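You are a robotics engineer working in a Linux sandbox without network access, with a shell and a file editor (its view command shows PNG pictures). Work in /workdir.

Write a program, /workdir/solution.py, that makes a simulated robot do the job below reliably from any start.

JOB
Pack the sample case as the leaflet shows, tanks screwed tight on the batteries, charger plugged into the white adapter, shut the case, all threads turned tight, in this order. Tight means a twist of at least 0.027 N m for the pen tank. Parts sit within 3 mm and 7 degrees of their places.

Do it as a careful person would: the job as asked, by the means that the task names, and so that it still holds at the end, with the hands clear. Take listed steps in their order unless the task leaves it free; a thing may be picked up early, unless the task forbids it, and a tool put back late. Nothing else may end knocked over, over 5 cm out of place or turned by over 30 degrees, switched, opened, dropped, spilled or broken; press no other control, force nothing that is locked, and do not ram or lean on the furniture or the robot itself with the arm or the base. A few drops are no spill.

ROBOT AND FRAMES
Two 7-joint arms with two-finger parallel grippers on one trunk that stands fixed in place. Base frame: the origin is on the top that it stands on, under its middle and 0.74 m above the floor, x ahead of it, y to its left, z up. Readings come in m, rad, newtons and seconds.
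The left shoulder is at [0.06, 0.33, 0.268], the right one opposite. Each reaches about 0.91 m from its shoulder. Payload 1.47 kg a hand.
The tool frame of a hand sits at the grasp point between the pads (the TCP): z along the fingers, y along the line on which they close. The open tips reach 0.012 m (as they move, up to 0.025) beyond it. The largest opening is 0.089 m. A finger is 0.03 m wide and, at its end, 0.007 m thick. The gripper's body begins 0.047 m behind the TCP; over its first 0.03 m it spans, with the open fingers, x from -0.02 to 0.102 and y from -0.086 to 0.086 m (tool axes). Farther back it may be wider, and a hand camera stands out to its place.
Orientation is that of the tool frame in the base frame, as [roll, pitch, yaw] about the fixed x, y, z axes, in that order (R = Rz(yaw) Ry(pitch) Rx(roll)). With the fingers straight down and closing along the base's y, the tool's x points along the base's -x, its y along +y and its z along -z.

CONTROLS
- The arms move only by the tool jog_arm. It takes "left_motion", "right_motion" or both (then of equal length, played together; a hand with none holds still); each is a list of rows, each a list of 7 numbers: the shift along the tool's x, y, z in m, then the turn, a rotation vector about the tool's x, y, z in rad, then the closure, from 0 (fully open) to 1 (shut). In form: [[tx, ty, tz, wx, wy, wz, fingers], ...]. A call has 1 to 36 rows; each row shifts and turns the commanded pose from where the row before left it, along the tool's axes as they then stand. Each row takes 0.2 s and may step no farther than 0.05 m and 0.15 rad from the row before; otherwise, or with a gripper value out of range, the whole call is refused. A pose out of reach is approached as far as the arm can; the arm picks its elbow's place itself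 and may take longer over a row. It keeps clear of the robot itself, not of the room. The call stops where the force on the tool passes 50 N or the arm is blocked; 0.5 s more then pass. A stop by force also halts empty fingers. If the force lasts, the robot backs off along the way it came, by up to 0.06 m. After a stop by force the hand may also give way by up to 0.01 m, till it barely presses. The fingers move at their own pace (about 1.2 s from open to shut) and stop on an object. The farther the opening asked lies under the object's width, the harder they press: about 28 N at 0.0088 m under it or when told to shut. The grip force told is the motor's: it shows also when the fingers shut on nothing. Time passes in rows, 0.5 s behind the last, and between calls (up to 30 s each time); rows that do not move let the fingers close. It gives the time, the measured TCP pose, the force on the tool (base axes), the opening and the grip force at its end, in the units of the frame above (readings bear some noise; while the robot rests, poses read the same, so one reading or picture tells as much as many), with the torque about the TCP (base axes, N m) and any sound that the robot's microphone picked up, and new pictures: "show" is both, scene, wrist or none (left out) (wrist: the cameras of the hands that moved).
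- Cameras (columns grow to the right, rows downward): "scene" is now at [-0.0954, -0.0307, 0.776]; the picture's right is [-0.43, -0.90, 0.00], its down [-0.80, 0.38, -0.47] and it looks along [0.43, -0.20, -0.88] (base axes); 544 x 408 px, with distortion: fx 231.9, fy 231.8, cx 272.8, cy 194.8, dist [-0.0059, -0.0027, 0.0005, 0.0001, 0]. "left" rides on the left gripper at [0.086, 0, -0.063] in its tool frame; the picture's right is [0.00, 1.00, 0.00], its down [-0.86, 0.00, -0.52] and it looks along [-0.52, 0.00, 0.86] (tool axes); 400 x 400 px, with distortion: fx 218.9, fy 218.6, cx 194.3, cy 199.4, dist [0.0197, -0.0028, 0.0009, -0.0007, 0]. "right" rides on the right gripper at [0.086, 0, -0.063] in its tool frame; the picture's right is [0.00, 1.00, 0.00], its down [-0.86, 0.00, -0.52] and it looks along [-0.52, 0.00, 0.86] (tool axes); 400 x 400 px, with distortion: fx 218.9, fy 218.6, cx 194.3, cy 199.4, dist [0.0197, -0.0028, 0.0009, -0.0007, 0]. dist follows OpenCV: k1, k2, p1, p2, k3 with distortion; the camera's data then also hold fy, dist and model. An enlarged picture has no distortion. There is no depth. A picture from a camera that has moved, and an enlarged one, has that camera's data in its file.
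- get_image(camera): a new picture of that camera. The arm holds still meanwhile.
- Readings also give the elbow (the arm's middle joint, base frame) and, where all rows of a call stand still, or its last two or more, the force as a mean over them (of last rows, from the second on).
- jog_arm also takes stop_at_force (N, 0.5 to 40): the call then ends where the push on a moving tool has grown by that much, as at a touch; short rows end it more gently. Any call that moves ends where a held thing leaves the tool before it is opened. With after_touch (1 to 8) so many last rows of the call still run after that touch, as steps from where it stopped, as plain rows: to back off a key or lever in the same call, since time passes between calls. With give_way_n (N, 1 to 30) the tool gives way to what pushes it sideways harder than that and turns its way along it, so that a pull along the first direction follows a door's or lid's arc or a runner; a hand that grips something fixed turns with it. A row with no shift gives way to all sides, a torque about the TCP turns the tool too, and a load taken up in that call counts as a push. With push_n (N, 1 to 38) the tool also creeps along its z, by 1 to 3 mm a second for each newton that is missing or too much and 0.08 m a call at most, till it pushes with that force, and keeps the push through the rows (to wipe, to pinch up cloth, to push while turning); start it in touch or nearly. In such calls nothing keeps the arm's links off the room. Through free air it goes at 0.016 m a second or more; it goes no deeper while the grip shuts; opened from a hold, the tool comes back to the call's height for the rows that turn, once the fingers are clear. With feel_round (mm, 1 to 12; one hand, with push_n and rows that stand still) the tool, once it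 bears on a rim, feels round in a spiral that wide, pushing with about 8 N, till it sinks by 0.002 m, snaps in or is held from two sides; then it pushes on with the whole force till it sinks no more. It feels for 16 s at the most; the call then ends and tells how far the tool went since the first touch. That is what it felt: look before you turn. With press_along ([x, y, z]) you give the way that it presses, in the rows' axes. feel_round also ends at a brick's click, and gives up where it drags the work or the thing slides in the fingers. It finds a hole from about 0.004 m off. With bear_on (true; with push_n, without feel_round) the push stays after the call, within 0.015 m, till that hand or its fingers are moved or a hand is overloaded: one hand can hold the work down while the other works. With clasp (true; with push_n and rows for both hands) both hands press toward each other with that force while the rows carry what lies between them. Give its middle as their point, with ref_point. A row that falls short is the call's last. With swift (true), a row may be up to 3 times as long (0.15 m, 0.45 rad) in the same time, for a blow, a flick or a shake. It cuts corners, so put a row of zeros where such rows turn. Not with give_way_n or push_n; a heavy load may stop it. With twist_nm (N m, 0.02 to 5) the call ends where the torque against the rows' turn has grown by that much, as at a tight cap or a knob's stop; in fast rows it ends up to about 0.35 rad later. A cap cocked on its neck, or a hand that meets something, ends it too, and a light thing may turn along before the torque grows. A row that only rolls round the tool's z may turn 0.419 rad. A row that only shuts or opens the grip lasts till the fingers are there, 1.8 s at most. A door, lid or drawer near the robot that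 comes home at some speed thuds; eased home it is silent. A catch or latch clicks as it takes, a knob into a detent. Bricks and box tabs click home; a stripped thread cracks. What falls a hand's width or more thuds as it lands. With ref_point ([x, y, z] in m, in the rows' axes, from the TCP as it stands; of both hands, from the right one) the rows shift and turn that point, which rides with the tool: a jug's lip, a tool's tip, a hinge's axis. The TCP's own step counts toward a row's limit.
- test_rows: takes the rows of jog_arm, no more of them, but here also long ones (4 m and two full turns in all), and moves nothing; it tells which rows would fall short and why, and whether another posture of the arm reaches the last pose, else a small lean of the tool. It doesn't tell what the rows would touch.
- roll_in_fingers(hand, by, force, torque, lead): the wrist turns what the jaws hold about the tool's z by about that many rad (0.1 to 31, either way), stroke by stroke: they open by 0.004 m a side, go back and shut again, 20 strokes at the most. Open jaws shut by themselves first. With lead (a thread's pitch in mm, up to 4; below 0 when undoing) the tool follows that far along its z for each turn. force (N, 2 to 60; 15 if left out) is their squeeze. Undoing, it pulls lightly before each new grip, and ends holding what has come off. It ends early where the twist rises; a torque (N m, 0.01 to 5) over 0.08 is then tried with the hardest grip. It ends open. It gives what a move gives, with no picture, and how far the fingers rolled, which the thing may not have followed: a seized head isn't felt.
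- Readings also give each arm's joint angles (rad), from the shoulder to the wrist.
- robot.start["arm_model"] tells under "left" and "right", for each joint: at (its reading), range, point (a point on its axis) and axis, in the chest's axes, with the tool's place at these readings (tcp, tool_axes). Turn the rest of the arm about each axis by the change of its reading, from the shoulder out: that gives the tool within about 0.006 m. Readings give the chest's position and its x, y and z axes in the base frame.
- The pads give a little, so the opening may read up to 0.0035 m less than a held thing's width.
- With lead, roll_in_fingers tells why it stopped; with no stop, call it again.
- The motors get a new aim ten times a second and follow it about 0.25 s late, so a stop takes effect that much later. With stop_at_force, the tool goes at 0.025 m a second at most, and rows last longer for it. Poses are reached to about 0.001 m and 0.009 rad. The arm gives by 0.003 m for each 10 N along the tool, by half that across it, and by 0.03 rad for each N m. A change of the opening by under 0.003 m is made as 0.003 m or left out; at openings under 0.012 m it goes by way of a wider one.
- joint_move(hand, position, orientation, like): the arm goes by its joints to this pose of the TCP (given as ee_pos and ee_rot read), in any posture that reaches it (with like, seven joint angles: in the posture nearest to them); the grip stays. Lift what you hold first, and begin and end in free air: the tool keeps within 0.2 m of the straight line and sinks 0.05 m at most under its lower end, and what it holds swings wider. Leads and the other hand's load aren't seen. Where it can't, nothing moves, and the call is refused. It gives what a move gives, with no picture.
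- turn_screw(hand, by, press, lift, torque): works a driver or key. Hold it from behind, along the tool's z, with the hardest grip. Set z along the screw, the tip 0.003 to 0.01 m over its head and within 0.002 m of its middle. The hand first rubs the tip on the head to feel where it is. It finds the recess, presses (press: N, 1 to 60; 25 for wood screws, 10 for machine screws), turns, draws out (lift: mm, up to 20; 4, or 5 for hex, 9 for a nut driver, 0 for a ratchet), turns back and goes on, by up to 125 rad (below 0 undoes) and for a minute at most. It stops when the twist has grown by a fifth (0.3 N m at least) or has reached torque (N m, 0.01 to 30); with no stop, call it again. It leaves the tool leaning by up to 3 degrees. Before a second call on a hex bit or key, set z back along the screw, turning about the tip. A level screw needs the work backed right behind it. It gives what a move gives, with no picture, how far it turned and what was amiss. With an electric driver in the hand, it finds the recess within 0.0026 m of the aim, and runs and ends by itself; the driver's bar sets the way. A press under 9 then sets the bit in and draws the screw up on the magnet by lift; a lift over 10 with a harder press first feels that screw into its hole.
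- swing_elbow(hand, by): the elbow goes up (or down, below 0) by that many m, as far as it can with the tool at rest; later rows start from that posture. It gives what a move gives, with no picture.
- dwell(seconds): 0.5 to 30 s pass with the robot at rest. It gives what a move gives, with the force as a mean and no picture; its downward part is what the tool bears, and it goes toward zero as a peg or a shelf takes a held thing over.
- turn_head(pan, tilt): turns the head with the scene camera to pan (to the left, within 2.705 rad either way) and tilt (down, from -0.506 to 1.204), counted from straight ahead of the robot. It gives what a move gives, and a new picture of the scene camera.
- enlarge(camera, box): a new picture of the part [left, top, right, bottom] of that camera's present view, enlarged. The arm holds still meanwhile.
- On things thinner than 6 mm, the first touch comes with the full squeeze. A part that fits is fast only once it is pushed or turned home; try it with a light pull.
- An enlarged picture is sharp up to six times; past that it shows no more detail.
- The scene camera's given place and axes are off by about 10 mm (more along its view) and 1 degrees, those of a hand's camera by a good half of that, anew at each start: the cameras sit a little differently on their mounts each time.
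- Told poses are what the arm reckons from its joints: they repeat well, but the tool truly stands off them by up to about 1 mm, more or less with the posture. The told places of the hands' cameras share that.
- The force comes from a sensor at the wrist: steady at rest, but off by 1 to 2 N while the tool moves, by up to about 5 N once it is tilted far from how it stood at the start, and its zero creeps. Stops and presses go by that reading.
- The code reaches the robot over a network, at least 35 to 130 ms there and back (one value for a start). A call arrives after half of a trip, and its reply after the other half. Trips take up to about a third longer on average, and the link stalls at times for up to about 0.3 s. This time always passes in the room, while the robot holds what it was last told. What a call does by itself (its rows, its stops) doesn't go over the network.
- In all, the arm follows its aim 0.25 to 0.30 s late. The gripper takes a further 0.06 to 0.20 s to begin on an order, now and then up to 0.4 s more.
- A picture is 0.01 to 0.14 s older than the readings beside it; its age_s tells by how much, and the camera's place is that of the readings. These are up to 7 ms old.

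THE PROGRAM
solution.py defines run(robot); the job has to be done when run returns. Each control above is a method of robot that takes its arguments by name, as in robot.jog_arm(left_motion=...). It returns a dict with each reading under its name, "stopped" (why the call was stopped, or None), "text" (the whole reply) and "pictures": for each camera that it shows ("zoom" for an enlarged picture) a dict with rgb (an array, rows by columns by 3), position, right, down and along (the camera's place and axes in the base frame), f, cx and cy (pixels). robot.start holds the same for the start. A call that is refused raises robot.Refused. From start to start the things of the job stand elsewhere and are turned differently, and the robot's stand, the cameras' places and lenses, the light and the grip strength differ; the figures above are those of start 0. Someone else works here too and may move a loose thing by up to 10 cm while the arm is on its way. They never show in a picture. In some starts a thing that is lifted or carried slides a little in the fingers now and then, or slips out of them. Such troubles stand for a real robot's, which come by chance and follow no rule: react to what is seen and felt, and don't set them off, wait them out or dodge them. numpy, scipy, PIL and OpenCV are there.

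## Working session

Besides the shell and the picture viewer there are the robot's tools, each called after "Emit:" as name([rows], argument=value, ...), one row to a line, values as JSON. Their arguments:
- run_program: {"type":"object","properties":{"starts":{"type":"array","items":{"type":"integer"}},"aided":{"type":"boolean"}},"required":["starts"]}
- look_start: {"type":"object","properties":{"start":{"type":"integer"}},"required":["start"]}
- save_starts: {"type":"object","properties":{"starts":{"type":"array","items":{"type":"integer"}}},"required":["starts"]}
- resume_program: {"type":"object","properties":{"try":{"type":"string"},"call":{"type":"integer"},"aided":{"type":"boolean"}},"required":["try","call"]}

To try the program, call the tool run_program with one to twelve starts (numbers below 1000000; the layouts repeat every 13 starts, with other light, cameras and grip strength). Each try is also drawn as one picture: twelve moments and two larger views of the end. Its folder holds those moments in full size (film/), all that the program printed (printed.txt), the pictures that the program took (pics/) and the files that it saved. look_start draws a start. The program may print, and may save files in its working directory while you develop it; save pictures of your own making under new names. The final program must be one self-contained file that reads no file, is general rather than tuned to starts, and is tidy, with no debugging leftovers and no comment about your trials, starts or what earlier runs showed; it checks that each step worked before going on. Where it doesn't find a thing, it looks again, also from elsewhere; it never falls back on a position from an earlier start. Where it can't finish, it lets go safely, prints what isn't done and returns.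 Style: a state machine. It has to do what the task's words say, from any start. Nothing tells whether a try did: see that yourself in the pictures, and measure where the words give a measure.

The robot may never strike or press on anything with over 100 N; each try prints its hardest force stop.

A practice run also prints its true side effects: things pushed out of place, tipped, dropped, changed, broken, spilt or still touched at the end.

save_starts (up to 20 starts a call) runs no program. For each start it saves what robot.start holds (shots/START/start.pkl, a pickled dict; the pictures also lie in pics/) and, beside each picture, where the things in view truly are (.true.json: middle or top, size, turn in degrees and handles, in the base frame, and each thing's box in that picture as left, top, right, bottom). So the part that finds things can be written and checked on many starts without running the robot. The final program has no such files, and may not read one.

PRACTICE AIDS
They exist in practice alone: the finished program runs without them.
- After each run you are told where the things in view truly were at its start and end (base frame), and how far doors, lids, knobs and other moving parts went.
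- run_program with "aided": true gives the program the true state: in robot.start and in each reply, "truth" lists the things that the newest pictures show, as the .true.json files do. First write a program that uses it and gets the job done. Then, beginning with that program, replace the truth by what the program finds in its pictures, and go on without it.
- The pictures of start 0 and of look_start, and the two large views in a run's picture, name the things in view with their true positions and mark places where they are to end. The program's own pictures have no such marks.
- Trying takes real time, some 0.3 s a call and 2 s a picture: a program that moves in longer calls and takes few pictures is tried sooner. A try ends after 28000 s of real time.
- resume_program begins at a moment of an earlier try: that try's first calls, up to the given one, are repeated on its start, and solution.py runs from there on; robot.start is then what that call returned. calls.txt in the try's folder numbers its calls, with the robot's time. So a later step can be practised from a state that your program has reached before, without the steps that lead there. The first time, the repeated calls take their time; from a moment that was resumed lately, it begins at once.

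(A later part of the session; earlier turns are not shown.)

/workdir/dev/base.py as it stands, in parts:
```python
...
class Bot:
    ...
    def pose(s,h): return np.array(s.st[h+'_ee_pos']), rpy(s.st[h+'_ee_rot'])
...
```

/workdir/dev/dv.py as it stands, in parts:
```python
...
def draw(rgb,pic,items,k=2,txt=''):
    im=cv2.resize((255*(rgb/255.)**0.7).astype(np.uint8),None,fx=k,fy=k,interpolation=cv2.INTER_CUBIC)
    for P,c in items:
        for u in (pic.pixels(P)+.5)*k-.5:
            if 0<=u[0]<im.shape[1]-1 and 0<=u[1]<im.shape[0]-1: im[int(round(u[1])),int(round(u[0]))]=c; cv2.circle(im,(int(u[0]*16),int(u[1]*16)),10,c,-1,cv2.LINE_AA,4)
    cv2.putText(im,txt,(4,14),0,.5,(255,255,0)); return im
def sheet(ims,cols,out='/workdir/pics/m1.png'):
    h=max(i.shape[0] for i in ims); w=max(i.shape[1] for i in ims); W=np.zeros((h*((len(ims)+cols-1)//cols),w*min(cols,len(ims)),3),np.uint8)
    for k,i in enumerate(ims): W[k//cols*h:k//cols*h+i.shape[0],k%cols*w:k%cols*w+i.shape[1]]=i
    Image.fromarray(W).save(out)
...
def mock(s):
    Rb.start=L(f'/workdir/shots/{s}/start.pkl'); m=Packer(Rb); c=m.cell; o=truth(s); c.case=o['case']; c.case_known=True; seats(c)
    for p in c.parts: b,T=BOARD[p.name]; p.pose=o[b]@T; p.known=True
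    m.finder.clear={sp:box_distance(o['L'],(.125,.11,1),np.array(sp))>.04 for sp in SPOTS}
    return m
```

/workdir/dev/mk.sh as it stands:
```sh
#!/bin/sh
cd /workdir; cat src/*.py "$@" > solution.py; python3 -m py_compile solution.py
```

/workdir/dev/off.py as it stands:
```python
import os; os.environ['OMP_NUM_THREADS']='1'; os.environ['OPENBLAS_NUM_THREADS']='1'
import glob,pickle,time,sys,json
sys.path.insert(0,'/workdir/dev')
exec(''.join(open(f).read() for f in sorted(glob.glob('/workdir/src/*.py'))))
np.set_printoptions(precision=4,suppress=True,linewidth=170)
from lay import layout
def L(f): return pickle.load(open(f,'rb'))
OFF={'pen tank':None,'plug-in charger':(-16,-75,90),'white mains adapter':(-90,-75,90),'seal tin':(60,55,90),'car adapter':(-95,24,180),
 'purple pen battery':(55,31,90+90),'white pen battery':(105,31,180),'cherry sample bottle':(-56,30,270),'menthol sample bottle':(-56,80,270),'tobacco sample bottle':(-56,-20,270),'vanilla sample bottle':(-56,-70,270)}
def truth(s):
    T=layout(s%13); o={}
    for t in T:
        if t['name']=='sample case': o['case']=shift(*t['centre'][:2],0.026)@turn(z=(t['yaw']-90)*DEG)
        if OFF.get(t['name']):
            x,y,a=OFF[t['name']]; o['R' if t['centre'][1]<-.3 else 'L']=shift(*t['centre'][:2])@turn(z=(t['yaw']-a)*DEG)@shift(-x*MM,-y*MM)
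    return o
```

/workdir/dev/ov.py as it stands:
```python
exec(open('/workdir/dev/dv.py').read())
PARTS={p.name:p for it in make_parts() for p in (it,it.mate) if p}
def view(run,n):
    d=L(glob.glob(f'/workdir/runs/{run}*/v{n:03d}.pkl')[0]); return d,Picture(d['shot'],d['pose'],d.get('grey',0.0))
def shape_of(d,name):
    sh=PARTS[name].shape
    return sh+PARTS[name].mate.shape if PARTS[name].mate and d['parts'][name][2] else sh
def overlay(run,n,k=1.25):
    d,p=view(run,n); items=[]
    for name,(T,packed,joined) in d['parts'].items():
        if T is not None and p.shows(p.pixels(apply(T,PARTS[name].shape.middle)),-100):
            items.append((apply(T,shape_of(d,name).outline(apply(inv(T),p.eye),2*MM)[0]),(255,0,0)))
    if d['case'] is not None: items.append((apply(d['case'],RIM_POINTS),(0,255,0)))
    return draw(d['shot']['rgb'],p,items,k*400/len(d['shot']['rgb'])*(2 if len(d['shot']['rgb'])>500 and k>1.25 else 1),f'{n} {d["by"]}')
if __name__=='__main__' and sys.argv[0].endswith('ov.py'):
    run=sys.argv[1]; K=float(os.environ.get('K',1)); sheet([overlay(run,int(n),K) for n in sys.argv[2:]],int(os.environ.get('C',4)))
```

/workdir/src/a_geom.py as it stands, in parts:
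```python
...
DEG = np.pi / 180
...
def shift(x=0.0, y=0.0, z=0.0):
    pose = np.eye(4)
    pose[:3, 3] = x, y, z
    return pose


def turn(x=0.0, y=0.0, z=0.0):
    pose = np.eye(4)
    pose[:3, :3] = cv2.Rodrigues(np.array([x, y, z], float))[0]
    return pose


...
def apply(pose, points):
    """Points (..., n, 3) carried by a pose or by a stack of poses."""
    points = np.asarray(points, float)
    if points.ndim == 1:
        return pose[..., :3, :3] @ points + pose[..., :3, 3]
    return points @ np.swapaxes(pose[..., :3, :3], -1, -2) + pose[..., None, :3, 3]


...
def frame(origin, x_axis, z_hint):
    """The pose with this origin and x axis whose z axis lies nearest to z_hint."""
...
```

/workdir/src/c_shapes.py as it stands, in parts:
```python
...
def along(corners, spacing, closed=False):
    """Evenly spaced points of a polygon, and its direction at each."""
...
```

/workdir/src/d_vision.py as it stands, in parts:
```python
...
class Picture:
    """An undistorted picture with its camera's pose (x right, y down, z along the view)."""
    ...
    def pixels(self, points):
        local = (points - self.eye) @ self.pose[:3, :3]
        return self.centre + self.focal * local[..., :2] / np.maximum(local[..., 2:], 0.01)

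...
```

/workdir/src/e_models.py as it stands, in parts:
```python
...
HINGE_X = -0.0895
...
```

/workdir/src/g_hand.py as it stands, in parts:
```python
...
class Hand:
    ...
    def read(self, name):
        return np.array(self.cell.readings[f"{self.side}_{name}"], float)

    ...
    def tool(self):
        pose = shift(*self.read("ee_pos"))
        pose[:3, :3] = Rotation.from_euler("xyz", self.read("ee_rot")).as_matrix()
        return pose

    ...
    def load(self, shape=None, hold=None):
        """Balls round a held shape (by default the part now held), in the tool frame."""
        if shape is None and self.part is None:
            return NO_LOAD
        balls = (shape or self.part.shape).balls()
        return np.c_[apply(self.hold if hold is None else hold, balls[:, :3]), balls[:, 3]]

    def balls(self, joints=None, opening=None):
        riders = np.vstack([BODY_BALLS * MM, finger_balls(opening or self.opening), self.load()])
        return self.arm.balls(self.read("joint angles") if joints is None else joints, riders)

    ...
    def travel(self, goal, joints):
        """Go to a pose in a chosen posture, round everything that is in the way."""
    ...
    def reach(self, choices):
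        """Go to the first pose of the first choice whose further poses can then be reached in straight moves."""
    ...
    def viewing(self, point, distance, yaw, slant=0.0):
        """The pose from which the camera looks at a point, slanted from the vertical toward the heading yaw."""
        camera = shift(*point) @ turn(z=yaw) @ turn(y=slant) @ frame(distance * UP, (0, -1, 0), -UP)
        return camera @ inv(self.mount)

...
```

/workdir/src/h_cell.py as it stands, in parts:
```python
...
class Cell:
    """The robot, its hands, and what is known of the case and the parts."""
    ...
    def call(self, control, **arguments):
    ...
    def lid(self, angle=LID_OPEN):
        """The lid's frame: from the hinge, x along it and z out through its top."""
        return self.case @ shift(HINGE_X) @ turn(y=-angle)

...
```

View /workdir/runs/026_start34/film.png

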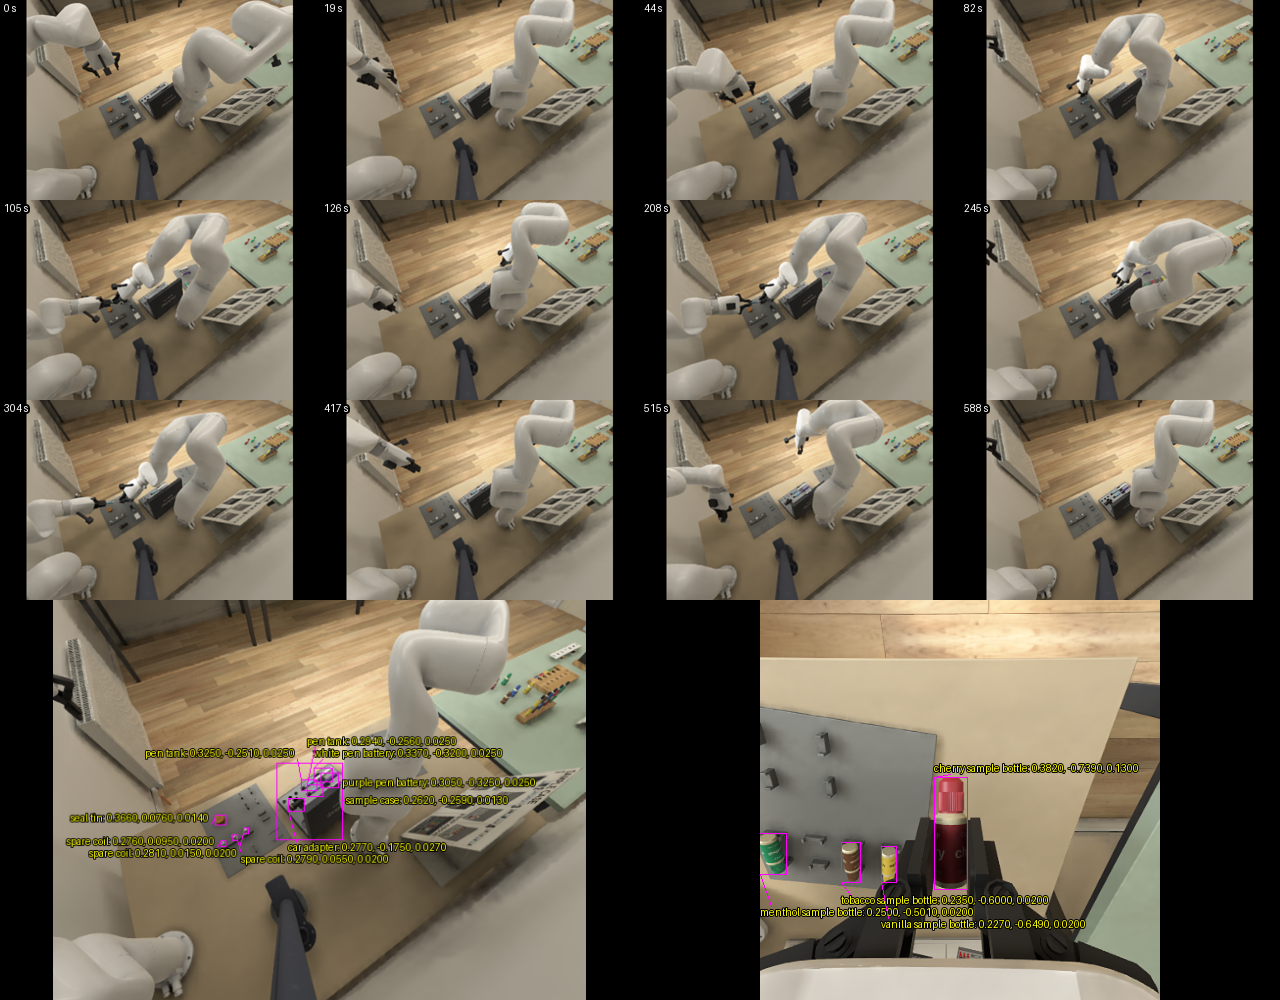

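```bash
cd /workdir && cat > dev/e8.py <<'EOF'
np.set_printoptions(precision=2,suppress=True,linewidth=170)
def run(robot):
    def T(r,s):
        P=shift(*r[s+'_ee_pos']); P[:3,:3]=Rotation.from_euler('xyz',r[s+'_ee_rot']).as_matrix(); return P
    r0=robot.start; R0=T(r0,'right'); d=-R0[2,:3]
    def show(tag,r): print(tag,(T(r,'right')[:3,3]-R0[:3,3])*1e3,np.array(r['right_wrist_force']),np.array(r['right_ft_torque']),np.array(r['right_joint angles']),(r['stopped'] or '')[:90])
    show('start',r0)
    for k in range(3):
        r=robot.jog_arm(right_motion=[[*(d*.0047),0,0,0,1]]*2,stop_at_force=6); show('down',r)
    robot.get_image(camera='scene')
EOF
dev/mk.sh dev/e8.py
```

```text
(no output)
```

Emit:
resume_program(try="026_start34", call=332)

```text
start 34: the program ran to its end; ended at 569 s after 4 calls; force stops 0; side effects: sc bottle cherry is still touched; sc lid is still touched; picture: runs/027_start34/film.png
truly, at the start (base frame, m): sample case middle [0.262, -0.259, 0.013], turned 99.0 degrees; white pen battery middle [0.402, -0.574, 0.02], turned 171.0 degrees; purple pen battery middle [0.352, -0.566, 0.02], turned 171.0 degrees; tobacco sample bottle middle [0.235, -0.6, 0.02], turned -99.0 degrees; menthol sample bottle middle [0.25, -0.501, 0.02], turned -99.0 degrees; vanilla sample bottle middle [0.227, -0.649, 0.02], turned -99.0 degrees; cherry sample bottle middle [0.242, -0.55, 0.02], turned -99.0 degrees; white mains adapter middle [0.224, -0.063, 0.02], turned 93.0 degrees; car adapter middle [0.213, 0.035, 0.02], turned -177.0 degrees; spare coil middle [0.281, 0.015, 0.02], turned 93.0 degrees; spare coil middle [0.279, 0.055, 0.02], turned 93.0 degrees; spare coil middle [0.276, 0.095, 0.02], turned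 93.0 degrees; seal tin middle [0.366, 0.076, 0.014], turned 93.0 degrees; pen tank middle [0.417, -0.033, 0.02], turned -177.0 degrees; pen tank middle [0.367, -0.036, 0.02], turned -177.0 degrees; plug-in charger middle [0.298, -0.059, 0.02], turned 93.0 degrees
truly, at the end (base frame, m): sample case middle [0.262, -0.259, 0.013], turned 99.0 degrees; white pen battery middle [0.337, -0.32, 0.025], turned -171.0 degrees; purple pen battery middle [0.305, -0.325, 0.025], turned -171.0 degrees; cherry sample bottle middle [0.22, -0.252, 0.074], turned -81.0 degrees; white mains adapter middle [0.199, -0.21, 0.027], turned 99.0 degrees; car adapter middle [0.277, -0.175, 0.027], turned -171.0 degrees; spare coil middle [0.281, 0.015, 0.02], turned 93.0 degrees; spare coil middle [0.279, 0.055, 0.02], turned 93.0 degrees; spare coil middle [0.276, 0.095, 0.02], turned 93.0 degrees; seal tin middle [0.366, 0.076, 0.014], turned 93.0 degrees; pen tank middle [0.325, -0.251, 0.025], turned 9.0 degrees; pen tank middle [0.294, -0.256, 0.025], turned 9.0 degrees; plug-in charger middle [0.231, -0.205, 0.027], turned 99.0 degrees; sample case lid middle [0.167, -0.274, 0.117], turned to 83.6 degrees (shut 0.0, open 100.0); parts board middle [0.309, 0.017, 0.009], turned 93.0 degrees; parts board middle [0.293, -0.588, 0.009], turned 81.0 degrees
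truly, parts that move: sample case lid turns from 0 (shut) to 100 (open) degrees: 83.6 at the start, 83.6 to 83.6 on the way, 83.6 at the end
start [0. 0. 0.] [0.  0.4 0.2] [-0.06 -0.01  0.02] [-0.89 -0.77  1.23  2.68  0.64  1.47  2.69] 
down [-0.1  0.2 -0.2] [0.5 0.2 1.6] [-0.05  0.09 -0.01] [-0.89 -0.77  1.23  2.68  0.64  1.46  2.69] stopped in row 2 (right hand): the force on the tool changed by as much as was asked; the 
down [ 0.4  0.3 -0.2] [0.1 0.6 1.3] [-0.07  0.02  0.01] [-0.89 -0.77  1.23  2.68  0.64  1.46  2.69] stopped in row 2 (right hand): the force on the tool changed by as much as was asked; the 
down [ 0.7  0.6 -0.8] [0.9 0.  2.6] [-0.04  0.2  -0.02] [-0.9  -0.76  1.24  2.68  0.64  1.46  2.7 ] stopped in row 2 (right hand): the force on the tool changed by as much as was asked; the
```

```bash
cd /workdir && cat dev/lay.py | head -20; ls shots | tr '\n' ' '; python3 - <<'EOF'
import json,glob,pickle
for s in sorted(map(int,[p.split('/')[-1] for p in glob.glob('/workdir/shots/*')])):
    o=set()
    for f in glob.glob(f'/workdir/shots/{s}/**/*.true.json',recursive=True):
        j=json.load(open(f)); j=j if isinstance(j,list) else j.get('things',j)
        for t in j:
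            if 'lid' in t['name']: o.add(str({k:v for k,v in t.items() if k not in('name','box','size','centre','handles')})[:150])
    print(s,o)
for r in sorted(glob.glob('/workdir/runs/02[456]*')):
    for f in sorted(glob.glob(r+'/v*.pkl')):
        t=[t for t in pickle.load(open(f,'rb'))['truth'] or [] if 'lid' in t['name']]
        if t: print(r[-11:],{k:v for k,v in t[0].items() if 'turn' in k or 'angle' in k or 'open' in k}); break
EOF
```

```text
import json,glob,numpy as np
def layout(s):
    T={}
    for f in glob.glob(f'/workdir/shots/{s}/pics/*.true.json'):
        for t in json.load(open(f))['things']:
            T[(t['name'],tuple(t['centre']))]=t
    return list(T.values())
if __name__=='__main__':
  for s in range(13):
    T=layout(s); B=[t for t in T if t['name']=='parts board']
    print(s,[(t['name'][:9],t['centre'][:2],t.get('yaw',t.get('now'))) for t in T if t['name'] in('parts board','sample case','sample case lid') or 'leaf' in t['name'] or 'stand' in t['name']])
    o=[]
    for t in T:
        if 'case' in t['name'] or 'board' in t['name'] or 'leaf' in t['name']: continue
        b=[b for b in B if (b['centre'][1]>-.25)==(t['centre'][1]>-.3)]
        if not b: o.append((t['name'][:6],'abs',t['centre'][:2],t['yaw'])); continue
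        b=b[0]; a=np.radians(b['yaw']-90); d=np.array(t['centre'][:2])-b['centre'][:2]
        o.append((t['name'][:7],int(round(1000*(d@[np.cos(a),np.sin(a)]))),int(round(1000*(d@[-np.sin(a),np.cos(a)])))))
    if s<4 or s==12: print('    ',sorted(o))
0 1 10 11 12 2 3 4 5 6 7 8 9 0 {"{'moves': 'turns', 'axis': [-0.26, -0.97, 0.0], 'pivot': [0.208, -0.202, 0.026], 'now': 98.0, 'shut_open': [0.0, 100.0]}"}
1 set()
2 {"{'moves': 'turns', 'axis': [-0.53, -0.85, 0.0], 'pivot': [0.202, -0.178, 0.026], 'now': 97.3, 'shut_open': [0.0, 100.0]}"}
3 set()
4 {"{'moves': 'turns', 'axis': [0.1, -0.99, 0.0], 'pivot': [0.164, -0.237, 0.026], 'now': 97.1, 'shut_open': [0.0, 100.0]}"}
5 set()
6 set()
7 {"{'moves': 'turns', 'axis': [-0.03, -1.0, 0.0], 'pivot': [0.211, -0.203, 0.026], 'now': 100.0, 'shut_open': [0.0, 100.0]}"}
8 set()
9 {"{'moves': 'turns', 'axis': [-0.23, -0.97, 0.0], 'pivot': [0.215, -0.237, 0.026], 'now': 100.0, 'shut_open': [0.0, 100.0]}"}
10 set()
11 set()
12 set()
/025_start7 {'shut_open': [0.0, 100.0]}
/025_start9 {'shut_open': [0.0, 100.0]}
026_start26 {'shut_open': [0.0, 100.0]}
026_start28 {'shut_open': [0.0, 100.0]}
026_start30 {'shut_open': [0.0, 100.0]}
026_start31 {'shut_open': [0.0, 100.0]}
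026_start33 {'shut_open': [0.0, 100.0]}
026_start38 {'shut_open': [0.0, 100.0]}
```

```bash
cd /workdir && python3 - <<'EOF'
from PIL import Image
import glob
fs=sorted(glob.glob('runs/026_start34/film/*.png'))
W=Image.new('RGB',(6*300,2*300))
for k,f in enumerate(fs):
    im=Image.open(f); W.paste(im.crop((200,130,320,250)).resize((300,300),Image.LANCZOS),(k%6*300,k//6*300))
W.save('pics/m1.png'); print(im.size)
EOF
```

```text
(640, 400)
```

View /workdir/pics/m1.png

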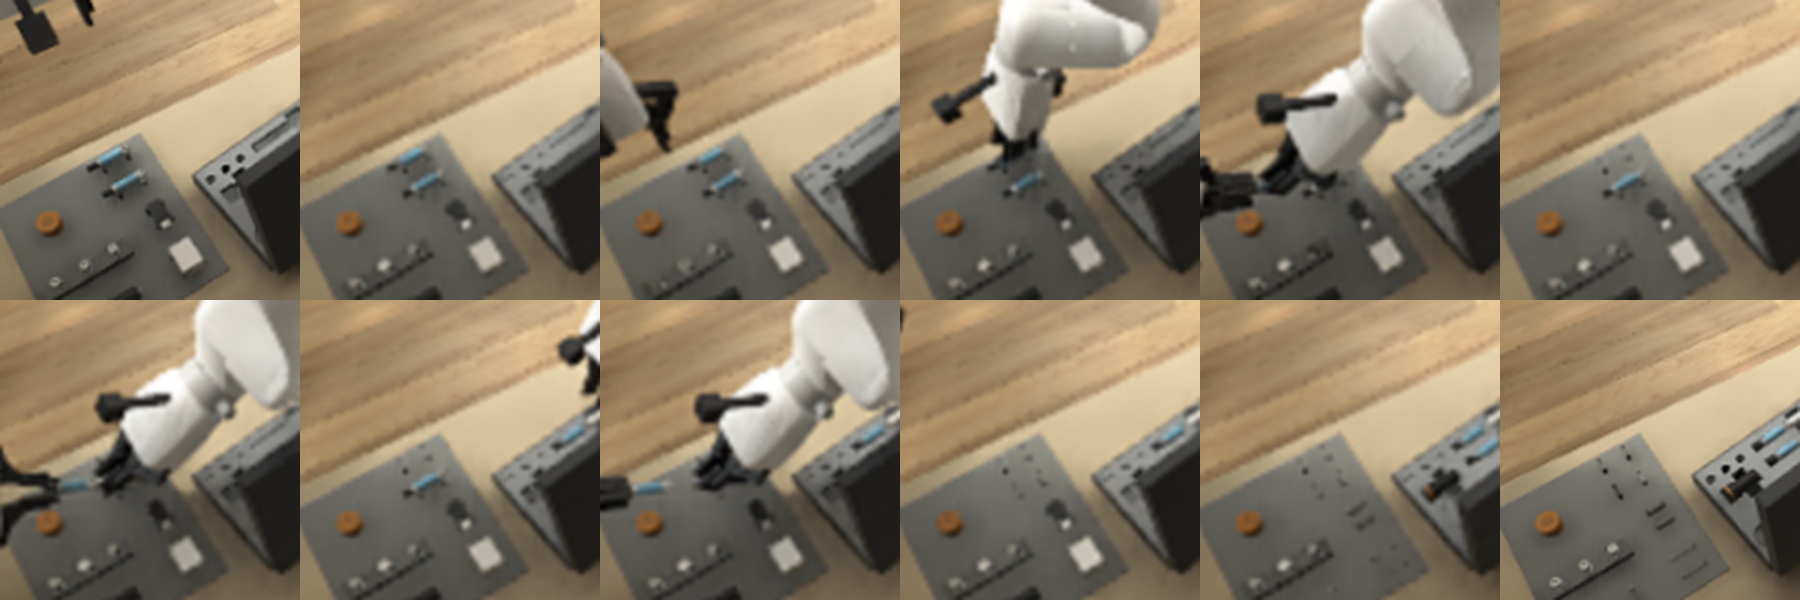

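```bash
cd /workdir && K=1 C=5 python3 dev/ov.py 026_start34 49 50 52 53 54; sed -n 292,333p runs/026_start34/calls.txt | awk '{printf "%s:%s:%s ",$1,$2,substr($4,1,5)}'; grep -E "^[A-Z]" runs/026_start34/log.txt | sed -n 19,25p; python3 - <<'EOF'
import pickle
for n in range(44,58):
    d=pickle.load(open(f'/workdir/runs/026_start34/v{n:03d}.pkl','rb'))
    print(n,d['call'],d['side'],[t['now'] for t in d['truth'] if 'lid' in t['name']],end='; ')
EOF
```

```text
292:517.6:joint 293:519.4:joint 294:521.2:joint 295:521.3:enlar 296:521.4:enlar 297:523.3:jog_a 298:523.3:enlar 299:524.5:jog_a 300:525.3:jog_a 301:526.1:jog_a 302:526.9:jog_a 303:527.7:jog_a 304:528.5:jog_a 305:529.2:jog_a 306:530.0:jog_a 307:532.7:jog_a 308:534.2:jog_a 309:535.8:jog_a 310:537.1:jog_a 311:537.2:enlar 312:539.5:joint 313:541.7:joint 314:544.2:jog_a 315:546.3:joint 316:548.3:joint 317:550.4:joint 318:550.4:enlar 319:551.5:jog_a 320:552.3:jog_a 321:553.0:jog_a 322:554.6:jog_a 323:556.0:jog_a 324:557.6:jog_a 325:559.1:joint 326:560.7:joint 327:562.0:joint 328:563.3:joint 329:564.5:joint 330:565.8:joint 331:565.9:enlar 332:566.0:enlar 333:567.1:jog_a PICK charger [call 259, t 468, real 763]
PLUG_IN charger [call 268, t 480, real 774]
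PLACE charger [call 287, t 510, real 809]
PICK red bottle [call 311, t 537, real 848]
PLACE red bottle [call 324, t 558, real 868]
RECOVER red bottle [call 333, t 567, real 883]
PLACE red bottle [call 335, t 569, real 886]
44 255 left []; 45 263 left []; 46 271 left []; 47 280 right []; 48 281 left []; 49 295 left []; 50 296 left []; 51 298 left []; 52 311 left []; 53 318 right []; 54 331 right []; 55 332 right []; 56 337 right []; 57 338 right []; 
```

View /workdir/pics/m1.png

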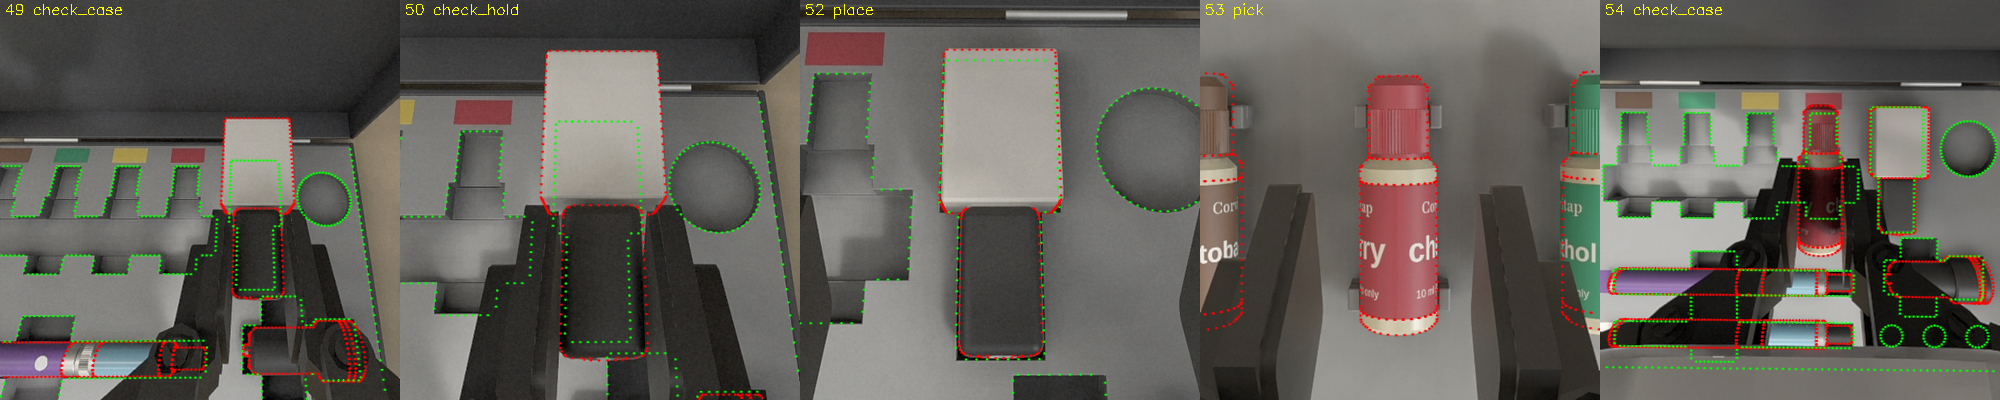

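```bash
cd /workdir && cat > dev/e8.py <<'EOF'
def run(robot):
    r=robot.get_image(camera='scene'); s=robot.start
    print(s['right_joint angles'],s['right_ee_pos'],s['left_joint angles'],[t['now'] for t in r['truth'] if 'lid' in t['name']])
EOF
dev/mk.sh dev/e8.py
```

```text
(no output)
```

Emit:
resume_program(try="026_start34", call=324, aided=true)

```text
start 34: the program ran to its end; ended at 558 s after 1 calls; force stops 0; side effects: sc bottle cherry is still touched; picture: runs/028_start34/film.png
truly, at the start (base frame, m): sample case middle [0.262, -0.259, 0.013], turned 99.0 degrees; white pen battery middle [0.402, -0.574, 0.02], turned 171.0 degrees; purple pen battery middle [0.352, -0.566, 0.02], turned 171.0 degrees; tobacco sample bottle middle [0.235, -0.6, 0.02], turned -99.0 degrees; menthol sample bottle middle [0.25, -0.501, 0.02], turned -99.0 degrees; vanilla sample bottle middle [0.227, -0.649, 0.02], turned -99.0 degrees; cherry sample bottle middle [0.242, -0.55, 0.02], turned -99.0 degrees; white mains adapter middle [0.224, -0.063, 0.02], turned 93.0 degrees; car adapter middle [0.213, 0.035, 0.02], turned -177.0 degrees; spare coil middle [0.281, 0.015, 0.02], turned 93.0 degrees; spare coil middle [0.279, 0.055, 0.02], turned 93.0 degrees; spare coil middle [0.276, 0.095, 0.02], turned 93.0 degrees; seal tin middle [0.366, 0.076, 0.014], turned 93.0 degrees; pen tank middle [0.417, -0.033, 0.02], turned -177.0 degrees; pen tank middle [0.367, -0.036, 0.02], turned -177.0 degrees; plug-in charger middle [0.298, -0.059, 0.02], turned 93.0 degrees
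truly, at the end (base frame, m): sample case middle [0.262, -0.259, 0.013], turned 99.0 degrees; white pen battery middle [0.337, -0.32, 0.025], turned -171.0 degrees; purple pen battery middle [0.305, -0.325, 0.025], turned -171.0 degrees; tobacco sample bottle middle [0.235, -0.6, 0.02], turned -99.0 degrees; menthol sample bottle middle [0.25, -0.501, 0.02], turned -99.0 degrees; vanilla sample bottle middle [0.227, -0.649, 0.02], turned -99.0 degrees; cherry sample bottle middle [0.242, -0.551, 0.07], turned -99.0 degrees; white mains adapter middle [0.199, -0.21, 0.027], turned 99.0 degrees; car adapter middle [0.277, -0.175, 0.027], turned -171.0 degrees; spare coil middle [0.281, 0.015, 0.02], turned 93.0 degrees; spare coil middle [0.279, 0.055, 0.02], turned 93.0 degrees; spare coil middle [0.276, 0.095, 0.02], turned 93.0 degrees; seal tin middle [0.366, 0.076, 0.014], turned 93.0 degrees; pen tank middle [0.325, -0.251, 0.025], turned 9.0 degrees; pen tank middle [0.294, -0.256, 0.025], turned 9.0 degrees; plug-in charger middle [0.231, -0.205, 0.027], turned 99.0 degrees
[0.864, 0.469, -1.55, 2.449, 0.188, 1.136, 2.382] [0.2578, -0.5535, 0.0934] [1.077, 0.093, -0.956, 1.447, 0.087, 1.6, 0.108] []
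```

```bash
cd /workdir && cat > dev/e8.py <<'EOF'
import pickle
np.set_printoptions(precision=3,suppress=True,linewidth=170)
def run(robot):
    st=dict(robot.start); st0=pickle.load(open('/workdir/shots/8/start.pkl','rb'))
    robot.start=st0; c=Cell(robot); c.readings.update({k:v for k,v in st.items() if k not in('pictures','arm_model')})
    c.case=shift(.262,-.259,.026)@turn(z=9*DEG); L,R=c.hands['left'],c.hands['right']
    for h in(L,R): h.aim=h.tool
    R.closure=1.0
    L.reach([L.viewing((.14,-.3,.21),d,y*DEG,s*DEG)] for d in (.3,.35) for y in (60,45,30) for s in (90,80,70))
    def look():
        r=c.call('get_image',camera='left'); print(R.read('joint angles'),[t['now'] for t in r['truth'] if 'lid' in t['name']])
    look()
    J=np.array([.86,.1,-1.55,2.0,.1,1.3,2.4]); R.travel(R.arm.tool(J),J); look()
    for j1 in (.4,0,-.3,-.6,-.9,-1.2,-1.5):
        J=np.array([j1,-.3,-.6-j1,2.0,0,1.3,2.4]); R.travel(R.arm.tool(J),J); look()
    J=np.array([-.9,-.77,1.23,2.0,0,1.3,2.4]); R.travel(R.arm.tool(J),J); look()
EOF
dev/mk.sh dev/e8.py
```

```text
(no output)
```

Emit:
resume_program(try="026_start34", call=324, aided=true)

```text
start 34: the program crashed; ended at 562 s after 6 calls; force stops 0; side effects: sc bottle cherry is still touched; picture: runs/029_start34/film.png
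truly, at the start (base frame, m): sample case middle [0.262, -0.259, 0.013], turned 99.0 degrees; white pen battery middle [0.402, -0.574, 0.02], turned 171.0 degrees; purple pen battery middle [0.352, -0.566, 0.02], turned 171.0 degrees; tobacco sample bottle middle [0.235, -0.6, 0.02], turned -99.0 degrees; menthol sample bottle middle [0.25, -0.501, 0.02], turned -99.0 degrees; vanilla sample bottle middle [0.227, -0.649, 0.02], turned -99.0 degrees; cherry sample bottle middle [0.242, -0.55, 0.02], turned -99.0 degrees; white mains adapter middle [0.224, -0.063, 0.02], turned 93.0 degrees; car adapter middle [0.213, 0.035, 0.02], turned -177.0 degrees; spare coil middle [0.281, 0.015, 0.02], turned 93.0 degrees; spare coil middle [0.279, 0.055, 0.02], turned 93.0 degrees; spare coil middle [0.276, 0.095, 0.02], turned 93.0 degrees; seal tin middle [0.366, 0.076, 0.014], turned 93.0 degrees; pen tank middle [0.417, -0.033, 0.02], turned -177.0 degrees; pen tank middle [0.367, -0.036, 0.02], turned -177.0 degrees; plug-in charger middle [0.298, -0.059, 0.02], turned 93.0 degrees
truly, at the end (base frame, m): sample case middle [0.262, -0.259, 0.013], turned 99.0 degrees; white pen battery middle [0.337, -0.32, 0.025], turned -171.0 degrees; purple pen battery middle [0.305, -0.325, 0.025], turned -171.0 degrees; tobacco sample bottle middle [0.235, -0.6, 0.02], turned -99.0 degrees; menthol sample bottle middle [0.25, -0.501, 0.02], turned -99.0 degrees; vanilla sample bottle middle [0.227, -0.649, 0.02], turned -99.0 degrees; cherry sample bottle middle [0.399, -0.588, 0.203], turned -90.0 degrees; white mains adapter middle [0.199, -0.21, 0.027], turned 99.0 degrees; car adapter middle [0.277, -0.175, 0.027], turned -171.0 degrees; spare coil middle [0.281, 0.015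, 0.02], turned 93.0 degrees; spare coil middle [0.279, 0.055, 0.02], turned 93.0 degrees; spare coil middle [0.276, 0.095, 0.02], turned 93.0 degrees; seal tin middle [0.366, 0.076, 0.014], turned 93.0 degrees; pen tank middle [0.325, -0.251, 0.025], turned 9.0 degrees; pen tank middle [0.294, -0.256, 0.025], turned 9.0 degrees; plug-in charger middle [0.231, -0.205, 0.027], turned 99.0 degrees
[ 0.864  0.469 -1.55   2.449  0.19   1.134  2.382] []
[ 0.869  0.126 -1.569  2.     0.124  1.302  2.379] []
Traceback (most recent call last):
  File "solution.py", line 1100, in call
    reply = getattr(self.robot, control)(**arguments)
Refused: it found no way there; nothing moved

The above exception was the direct cause of the following exception:

Traceback (most recent call last):
  File "solution.py", line 1913, in run
    J=np.array([j1,-.3,-.6-j1,2.0,0,1.3,2.4]); R.travel(R.arm.tool(J),J); look()
                                               ~~~~~~~~^^^^^^^^^^^^^^^^^
  File "solution.py", line 979, in travel
    self.act("joint_move", hand=self.side, position=pose[:3, 3].tolist(), orientation=angles.tolist(),
    ~~~~~~~~^^^^^^^^^^^^^^^^^^^^^^^^^^^^^^^^^^^^^^^^^^^^^^^^^^^^^^^^^^^^^^^^^^^^^^^^^^^^^^^^^^^^^^^^^^
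  File "solution.py", line 925, in act
    reply = self.cell.call(control, **arguments)
  File "solution.py", line 1102, in call
    raise Trouble(f"{control} was refused: {refusal}") from refusal
<run_path>.Trouble: joint_move was refused: it found no way there; nothing moved
```

```bash
cd /workdir && ls runs/029_start34/pics; python3 - <<'EOF'
from PIL import Image
import glob
fs=sorted(glob.glob('runs/029_start34/pics/*left.png'))[-2:]
W=Image.new('RGB',(1400,700))
for k,f in enumerate(fs): W.paste(Image.open(f).resize((700,700),Image.LANCZOS),(k*700,0))
W.save('pics/m1.png')
EOF
grep -B3 -A1 "refused" runs/026_start26/log.txt runs/026_start38/log.txt | cut -c1-200 | head -14
```

```text
365_left.json
365_left.png
367_left.json
367_left.png
runs/026_start26/log.txt-        true white mains  [-0.28  0.14  0.29] tilt 89 vs 89.56
runs/026_start26/log.txt-PICK white adapter [call 307, t 520, real 773]
runs/026_start26/log.txt-    v50 pick white adapter left 0 3.73
runs/026_start26/log.txt:  TROUBLE joint_move was refused: it found no way there; nothing moved [call 309]
runs/026_start26/log.txt-RECOVER white adapter [call 309, t 523, real 776]
--
runs/026_start38/log.txt-    v93 seated coil 2 0.83 0.79 [-0.16  0.64 -0.  ] [-0.01 -0.01  0.63]
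runs/026_start38/log.txt-    v93 seated coil 3 0.9 0.77 [ 0.33  0.03 -0.  ] [ 0.03 -0.    0.46]
runs/026_start38/log.txt-SHUT coil 3 [call 570, t 895, real 1191]
runs/026_start38/log.txt:  TROUBLE joint_move was refused: it found no way there; nothing moved [call 572]
runs/026_start38/log.txt-RECOVER coil 3 [call 572, t 900, real 1194]
--
runs/026_start38/log.txt-    v94 seated coil 2 0.88 0.76 [-0.13  0.72 -0.  ] [-0.01 -0.01 -0.08]
runs/026_start38/log.txt-    v94 seated coil 3 0.89 0.74 [ 0.37  0.08 -0.  ] [0.04 0.01 0.53]
```

View /workdir/pics/m1.png

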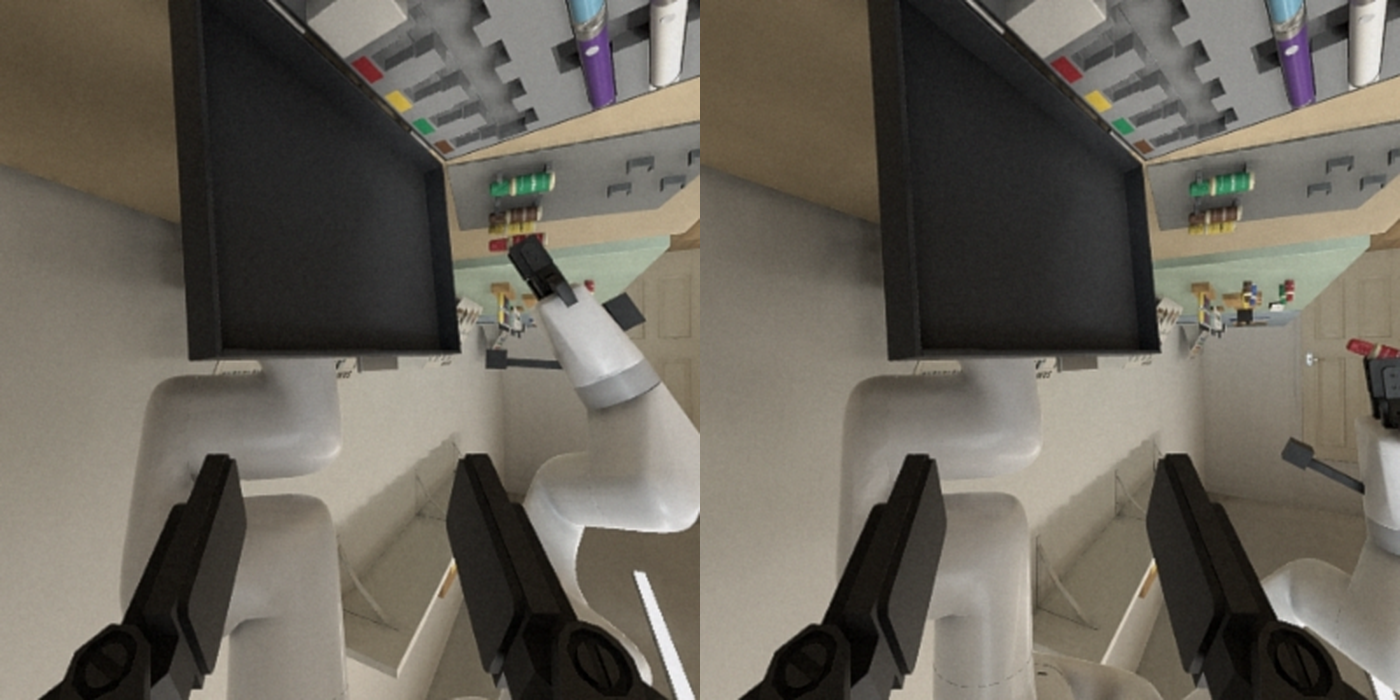

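```bash
cd /workdir && cat > dev/t22.py <<'EOF'
exec(open('/workdir/dev/dv.py').read())
j=json.load(open('/workdir/runs/029_start34/pics/365_left.json')); j=j.get('camera',j); print({k:v for k,v in j.items() if k in('position','f','cx','cy')})
rgb=np.array(Image.open('/workdir/runs/029_start34/pics/365_left.png').convert('RGB'))
p=Picture(dict(rgb=rgb,f=j['f'],cx=j['cx'],cy=j['cy']),frame(j['position'],j['right'],j['along']))
m=mock(8); c=m.cell; items=[]
for a,col in((83.6,(255,0,0)),(98,(0,255,0))):
    items.append((apply(c.lid(a*DEG),along(np.array([(0,-.125,0),(.178,-.125,0),(.178,.125,0),(0,.125,0)]),.004)[0]),col))
C,R=m.right.balls(np.array([0.864,0.469,-1.55,2.449,0.19,1.134,2.382]))
im=draw(rgb,p,items,2.4)
for x,r in list(zip(C,R))[:13]:
    u=p.pixels(x)*2.4; cv2.circle(im,(int(u[0]),int(u[1])),int(r*p.focal/((x-p.eye)@p.pose[:3,2])*2.4),(255,255,0),1)
sheet([im],1)
EOF
python3 dev/t22.py
```

```text
{'position': [0.2892, -0.0397, 0.2098], 'f': 218.9, 'cx': 194.3, 'cy': 199.4}
```

View /workdir/pics/m1.png

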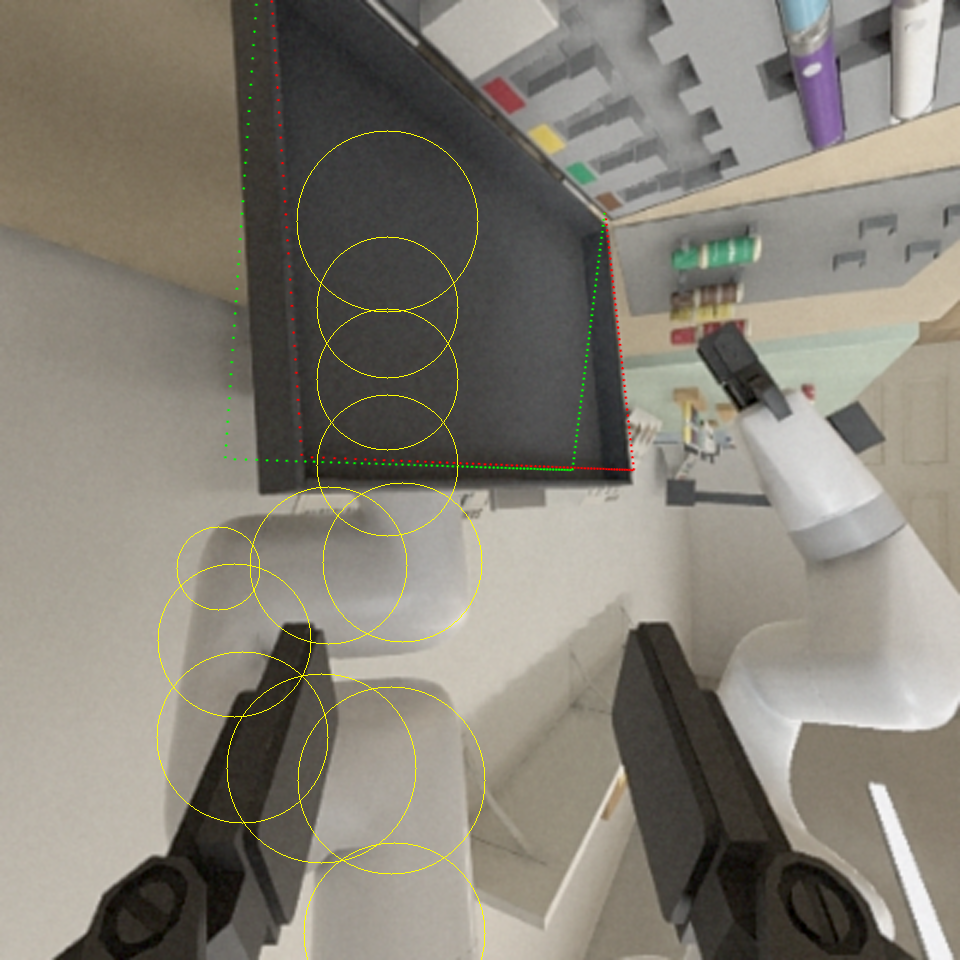

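```bash
cd /workdir && cat > dev/t22.py <<'EOF'
__name__='x'
exec(open('/workdir/dev/ov.py').read())
ims=[]
for n in (49,52,54):
    d,p=view('026_start34',n); items=[]
    for a,col in((83.6,(255,0,0)),(98,(0,255,0))):
        Lid=d['case']@shift(HINGE_X)@turn(y=-a*DEG)
        items.append((apply(Lid,along(np.array([(.178,-.125,0),(0,-.125,0),(0,.125,0),(.178,.125,0)]),.004)[0]),col))
        items.append((apply(Lid,along(np.array([(.003,-.122,.019),(.003,.122,.019)]),.004)[0]),col))
    ims.append(draw(d['shot']['rgb'],p,items,1.3)[:300])
sheet(ims,3)
EOF
python3 dev/t22.py
```

```text
(no output)
```

View /workdir/pics/m1.png

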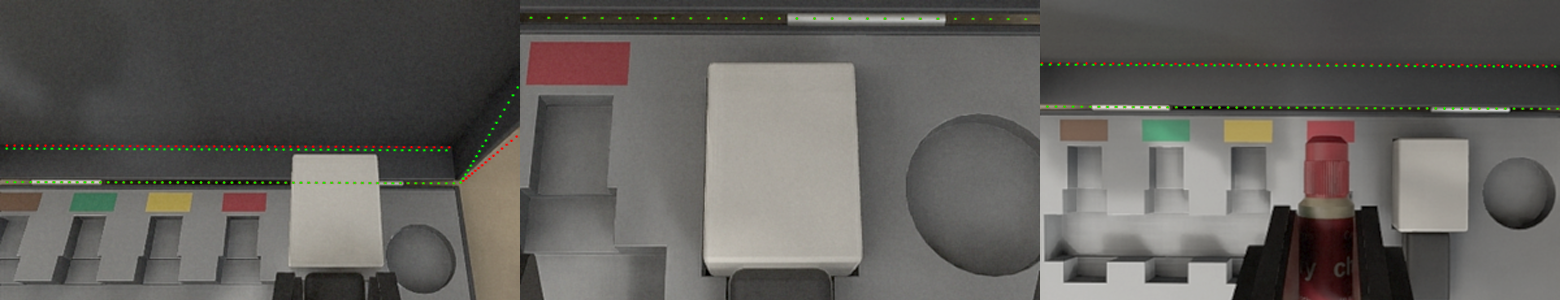

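```bash
cd /workdir && cat > dev/t22.py <<'EOF'
__name__='x'
exec(open('/workdir/dev/ov.py').read())
ims=[]
for run in ('026_start34','026_start29','026_start32','026_start36'):
  for f in sorted(glob.glob(f'/workdir/runs/{run}/v*.pkl')):
    d=L(f)
    if len(d['shot']['rgb'])>500 and d['case'] is not None:
      d,p=view(run,d['n']); items=[]
      for a,col in((83.6,(255,0,0)),(98,(0,255,0))):
        Lid=d['case']@shift(HINGE_X)@turn(y=-a*DEG)
        items.append((apply(Lid,along(np.array([(0,-.125,0),(.178,-.125,0),(.178,.125,0),(0,.125,0)]),.006)[0]),col))
      ims.append(draw(d['shot']['rgb'],p,items,.6,run)); break
sheet(ims,4)
EOF
python3 dev/t22.py
```

```text
(no output)
```

View /workdir/pics/m1.png

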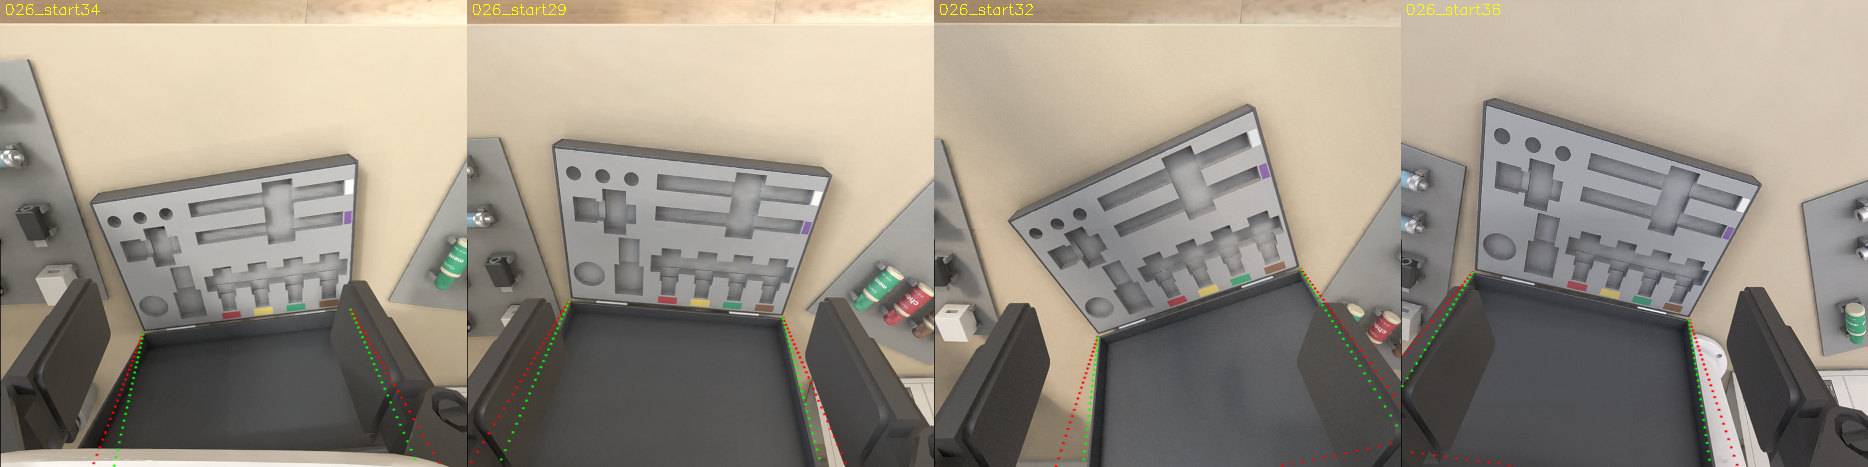

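```bash
cd /workdir && cat > dev/t22.py <<'EOF'
exec(open('/workdir/dev/dv.py').read())
ims=[]
for s in (1,3,5,6,8,10,11,12):
    st=L(f'/workdir/shots/{s}/start.pkl'); j=st['pictures']['scene']; p=Picture(j,frame(j['position'],j['right'],j['along'])); case=truth(s)['case']; items=[]
    for a,col in((83.6,(255,0,0)),(98,(0,255,0))):
        Lid=case@shift(HINGE_X)@turn(y=-a*DEG)
        items.append((apply(Lid,along(np.array([(0,.125,0),(.178,.125,0),(.178,-.125,0)]),.012)[0]),col))
    u=p.pixels(case[:3,3]).astype(int)*4
    im=draw(j['rgb'],p,items,4)[u[1]-100:u[1]+230,u[0]-220:u[0]+230].copy(); cv2.putText(im,str(s),(4,20),0,.7,(255,255,0)); ims.append(im)
sheet(ims,4)
EOF
python3 dev/t22.py
```

```text
(no output)
```

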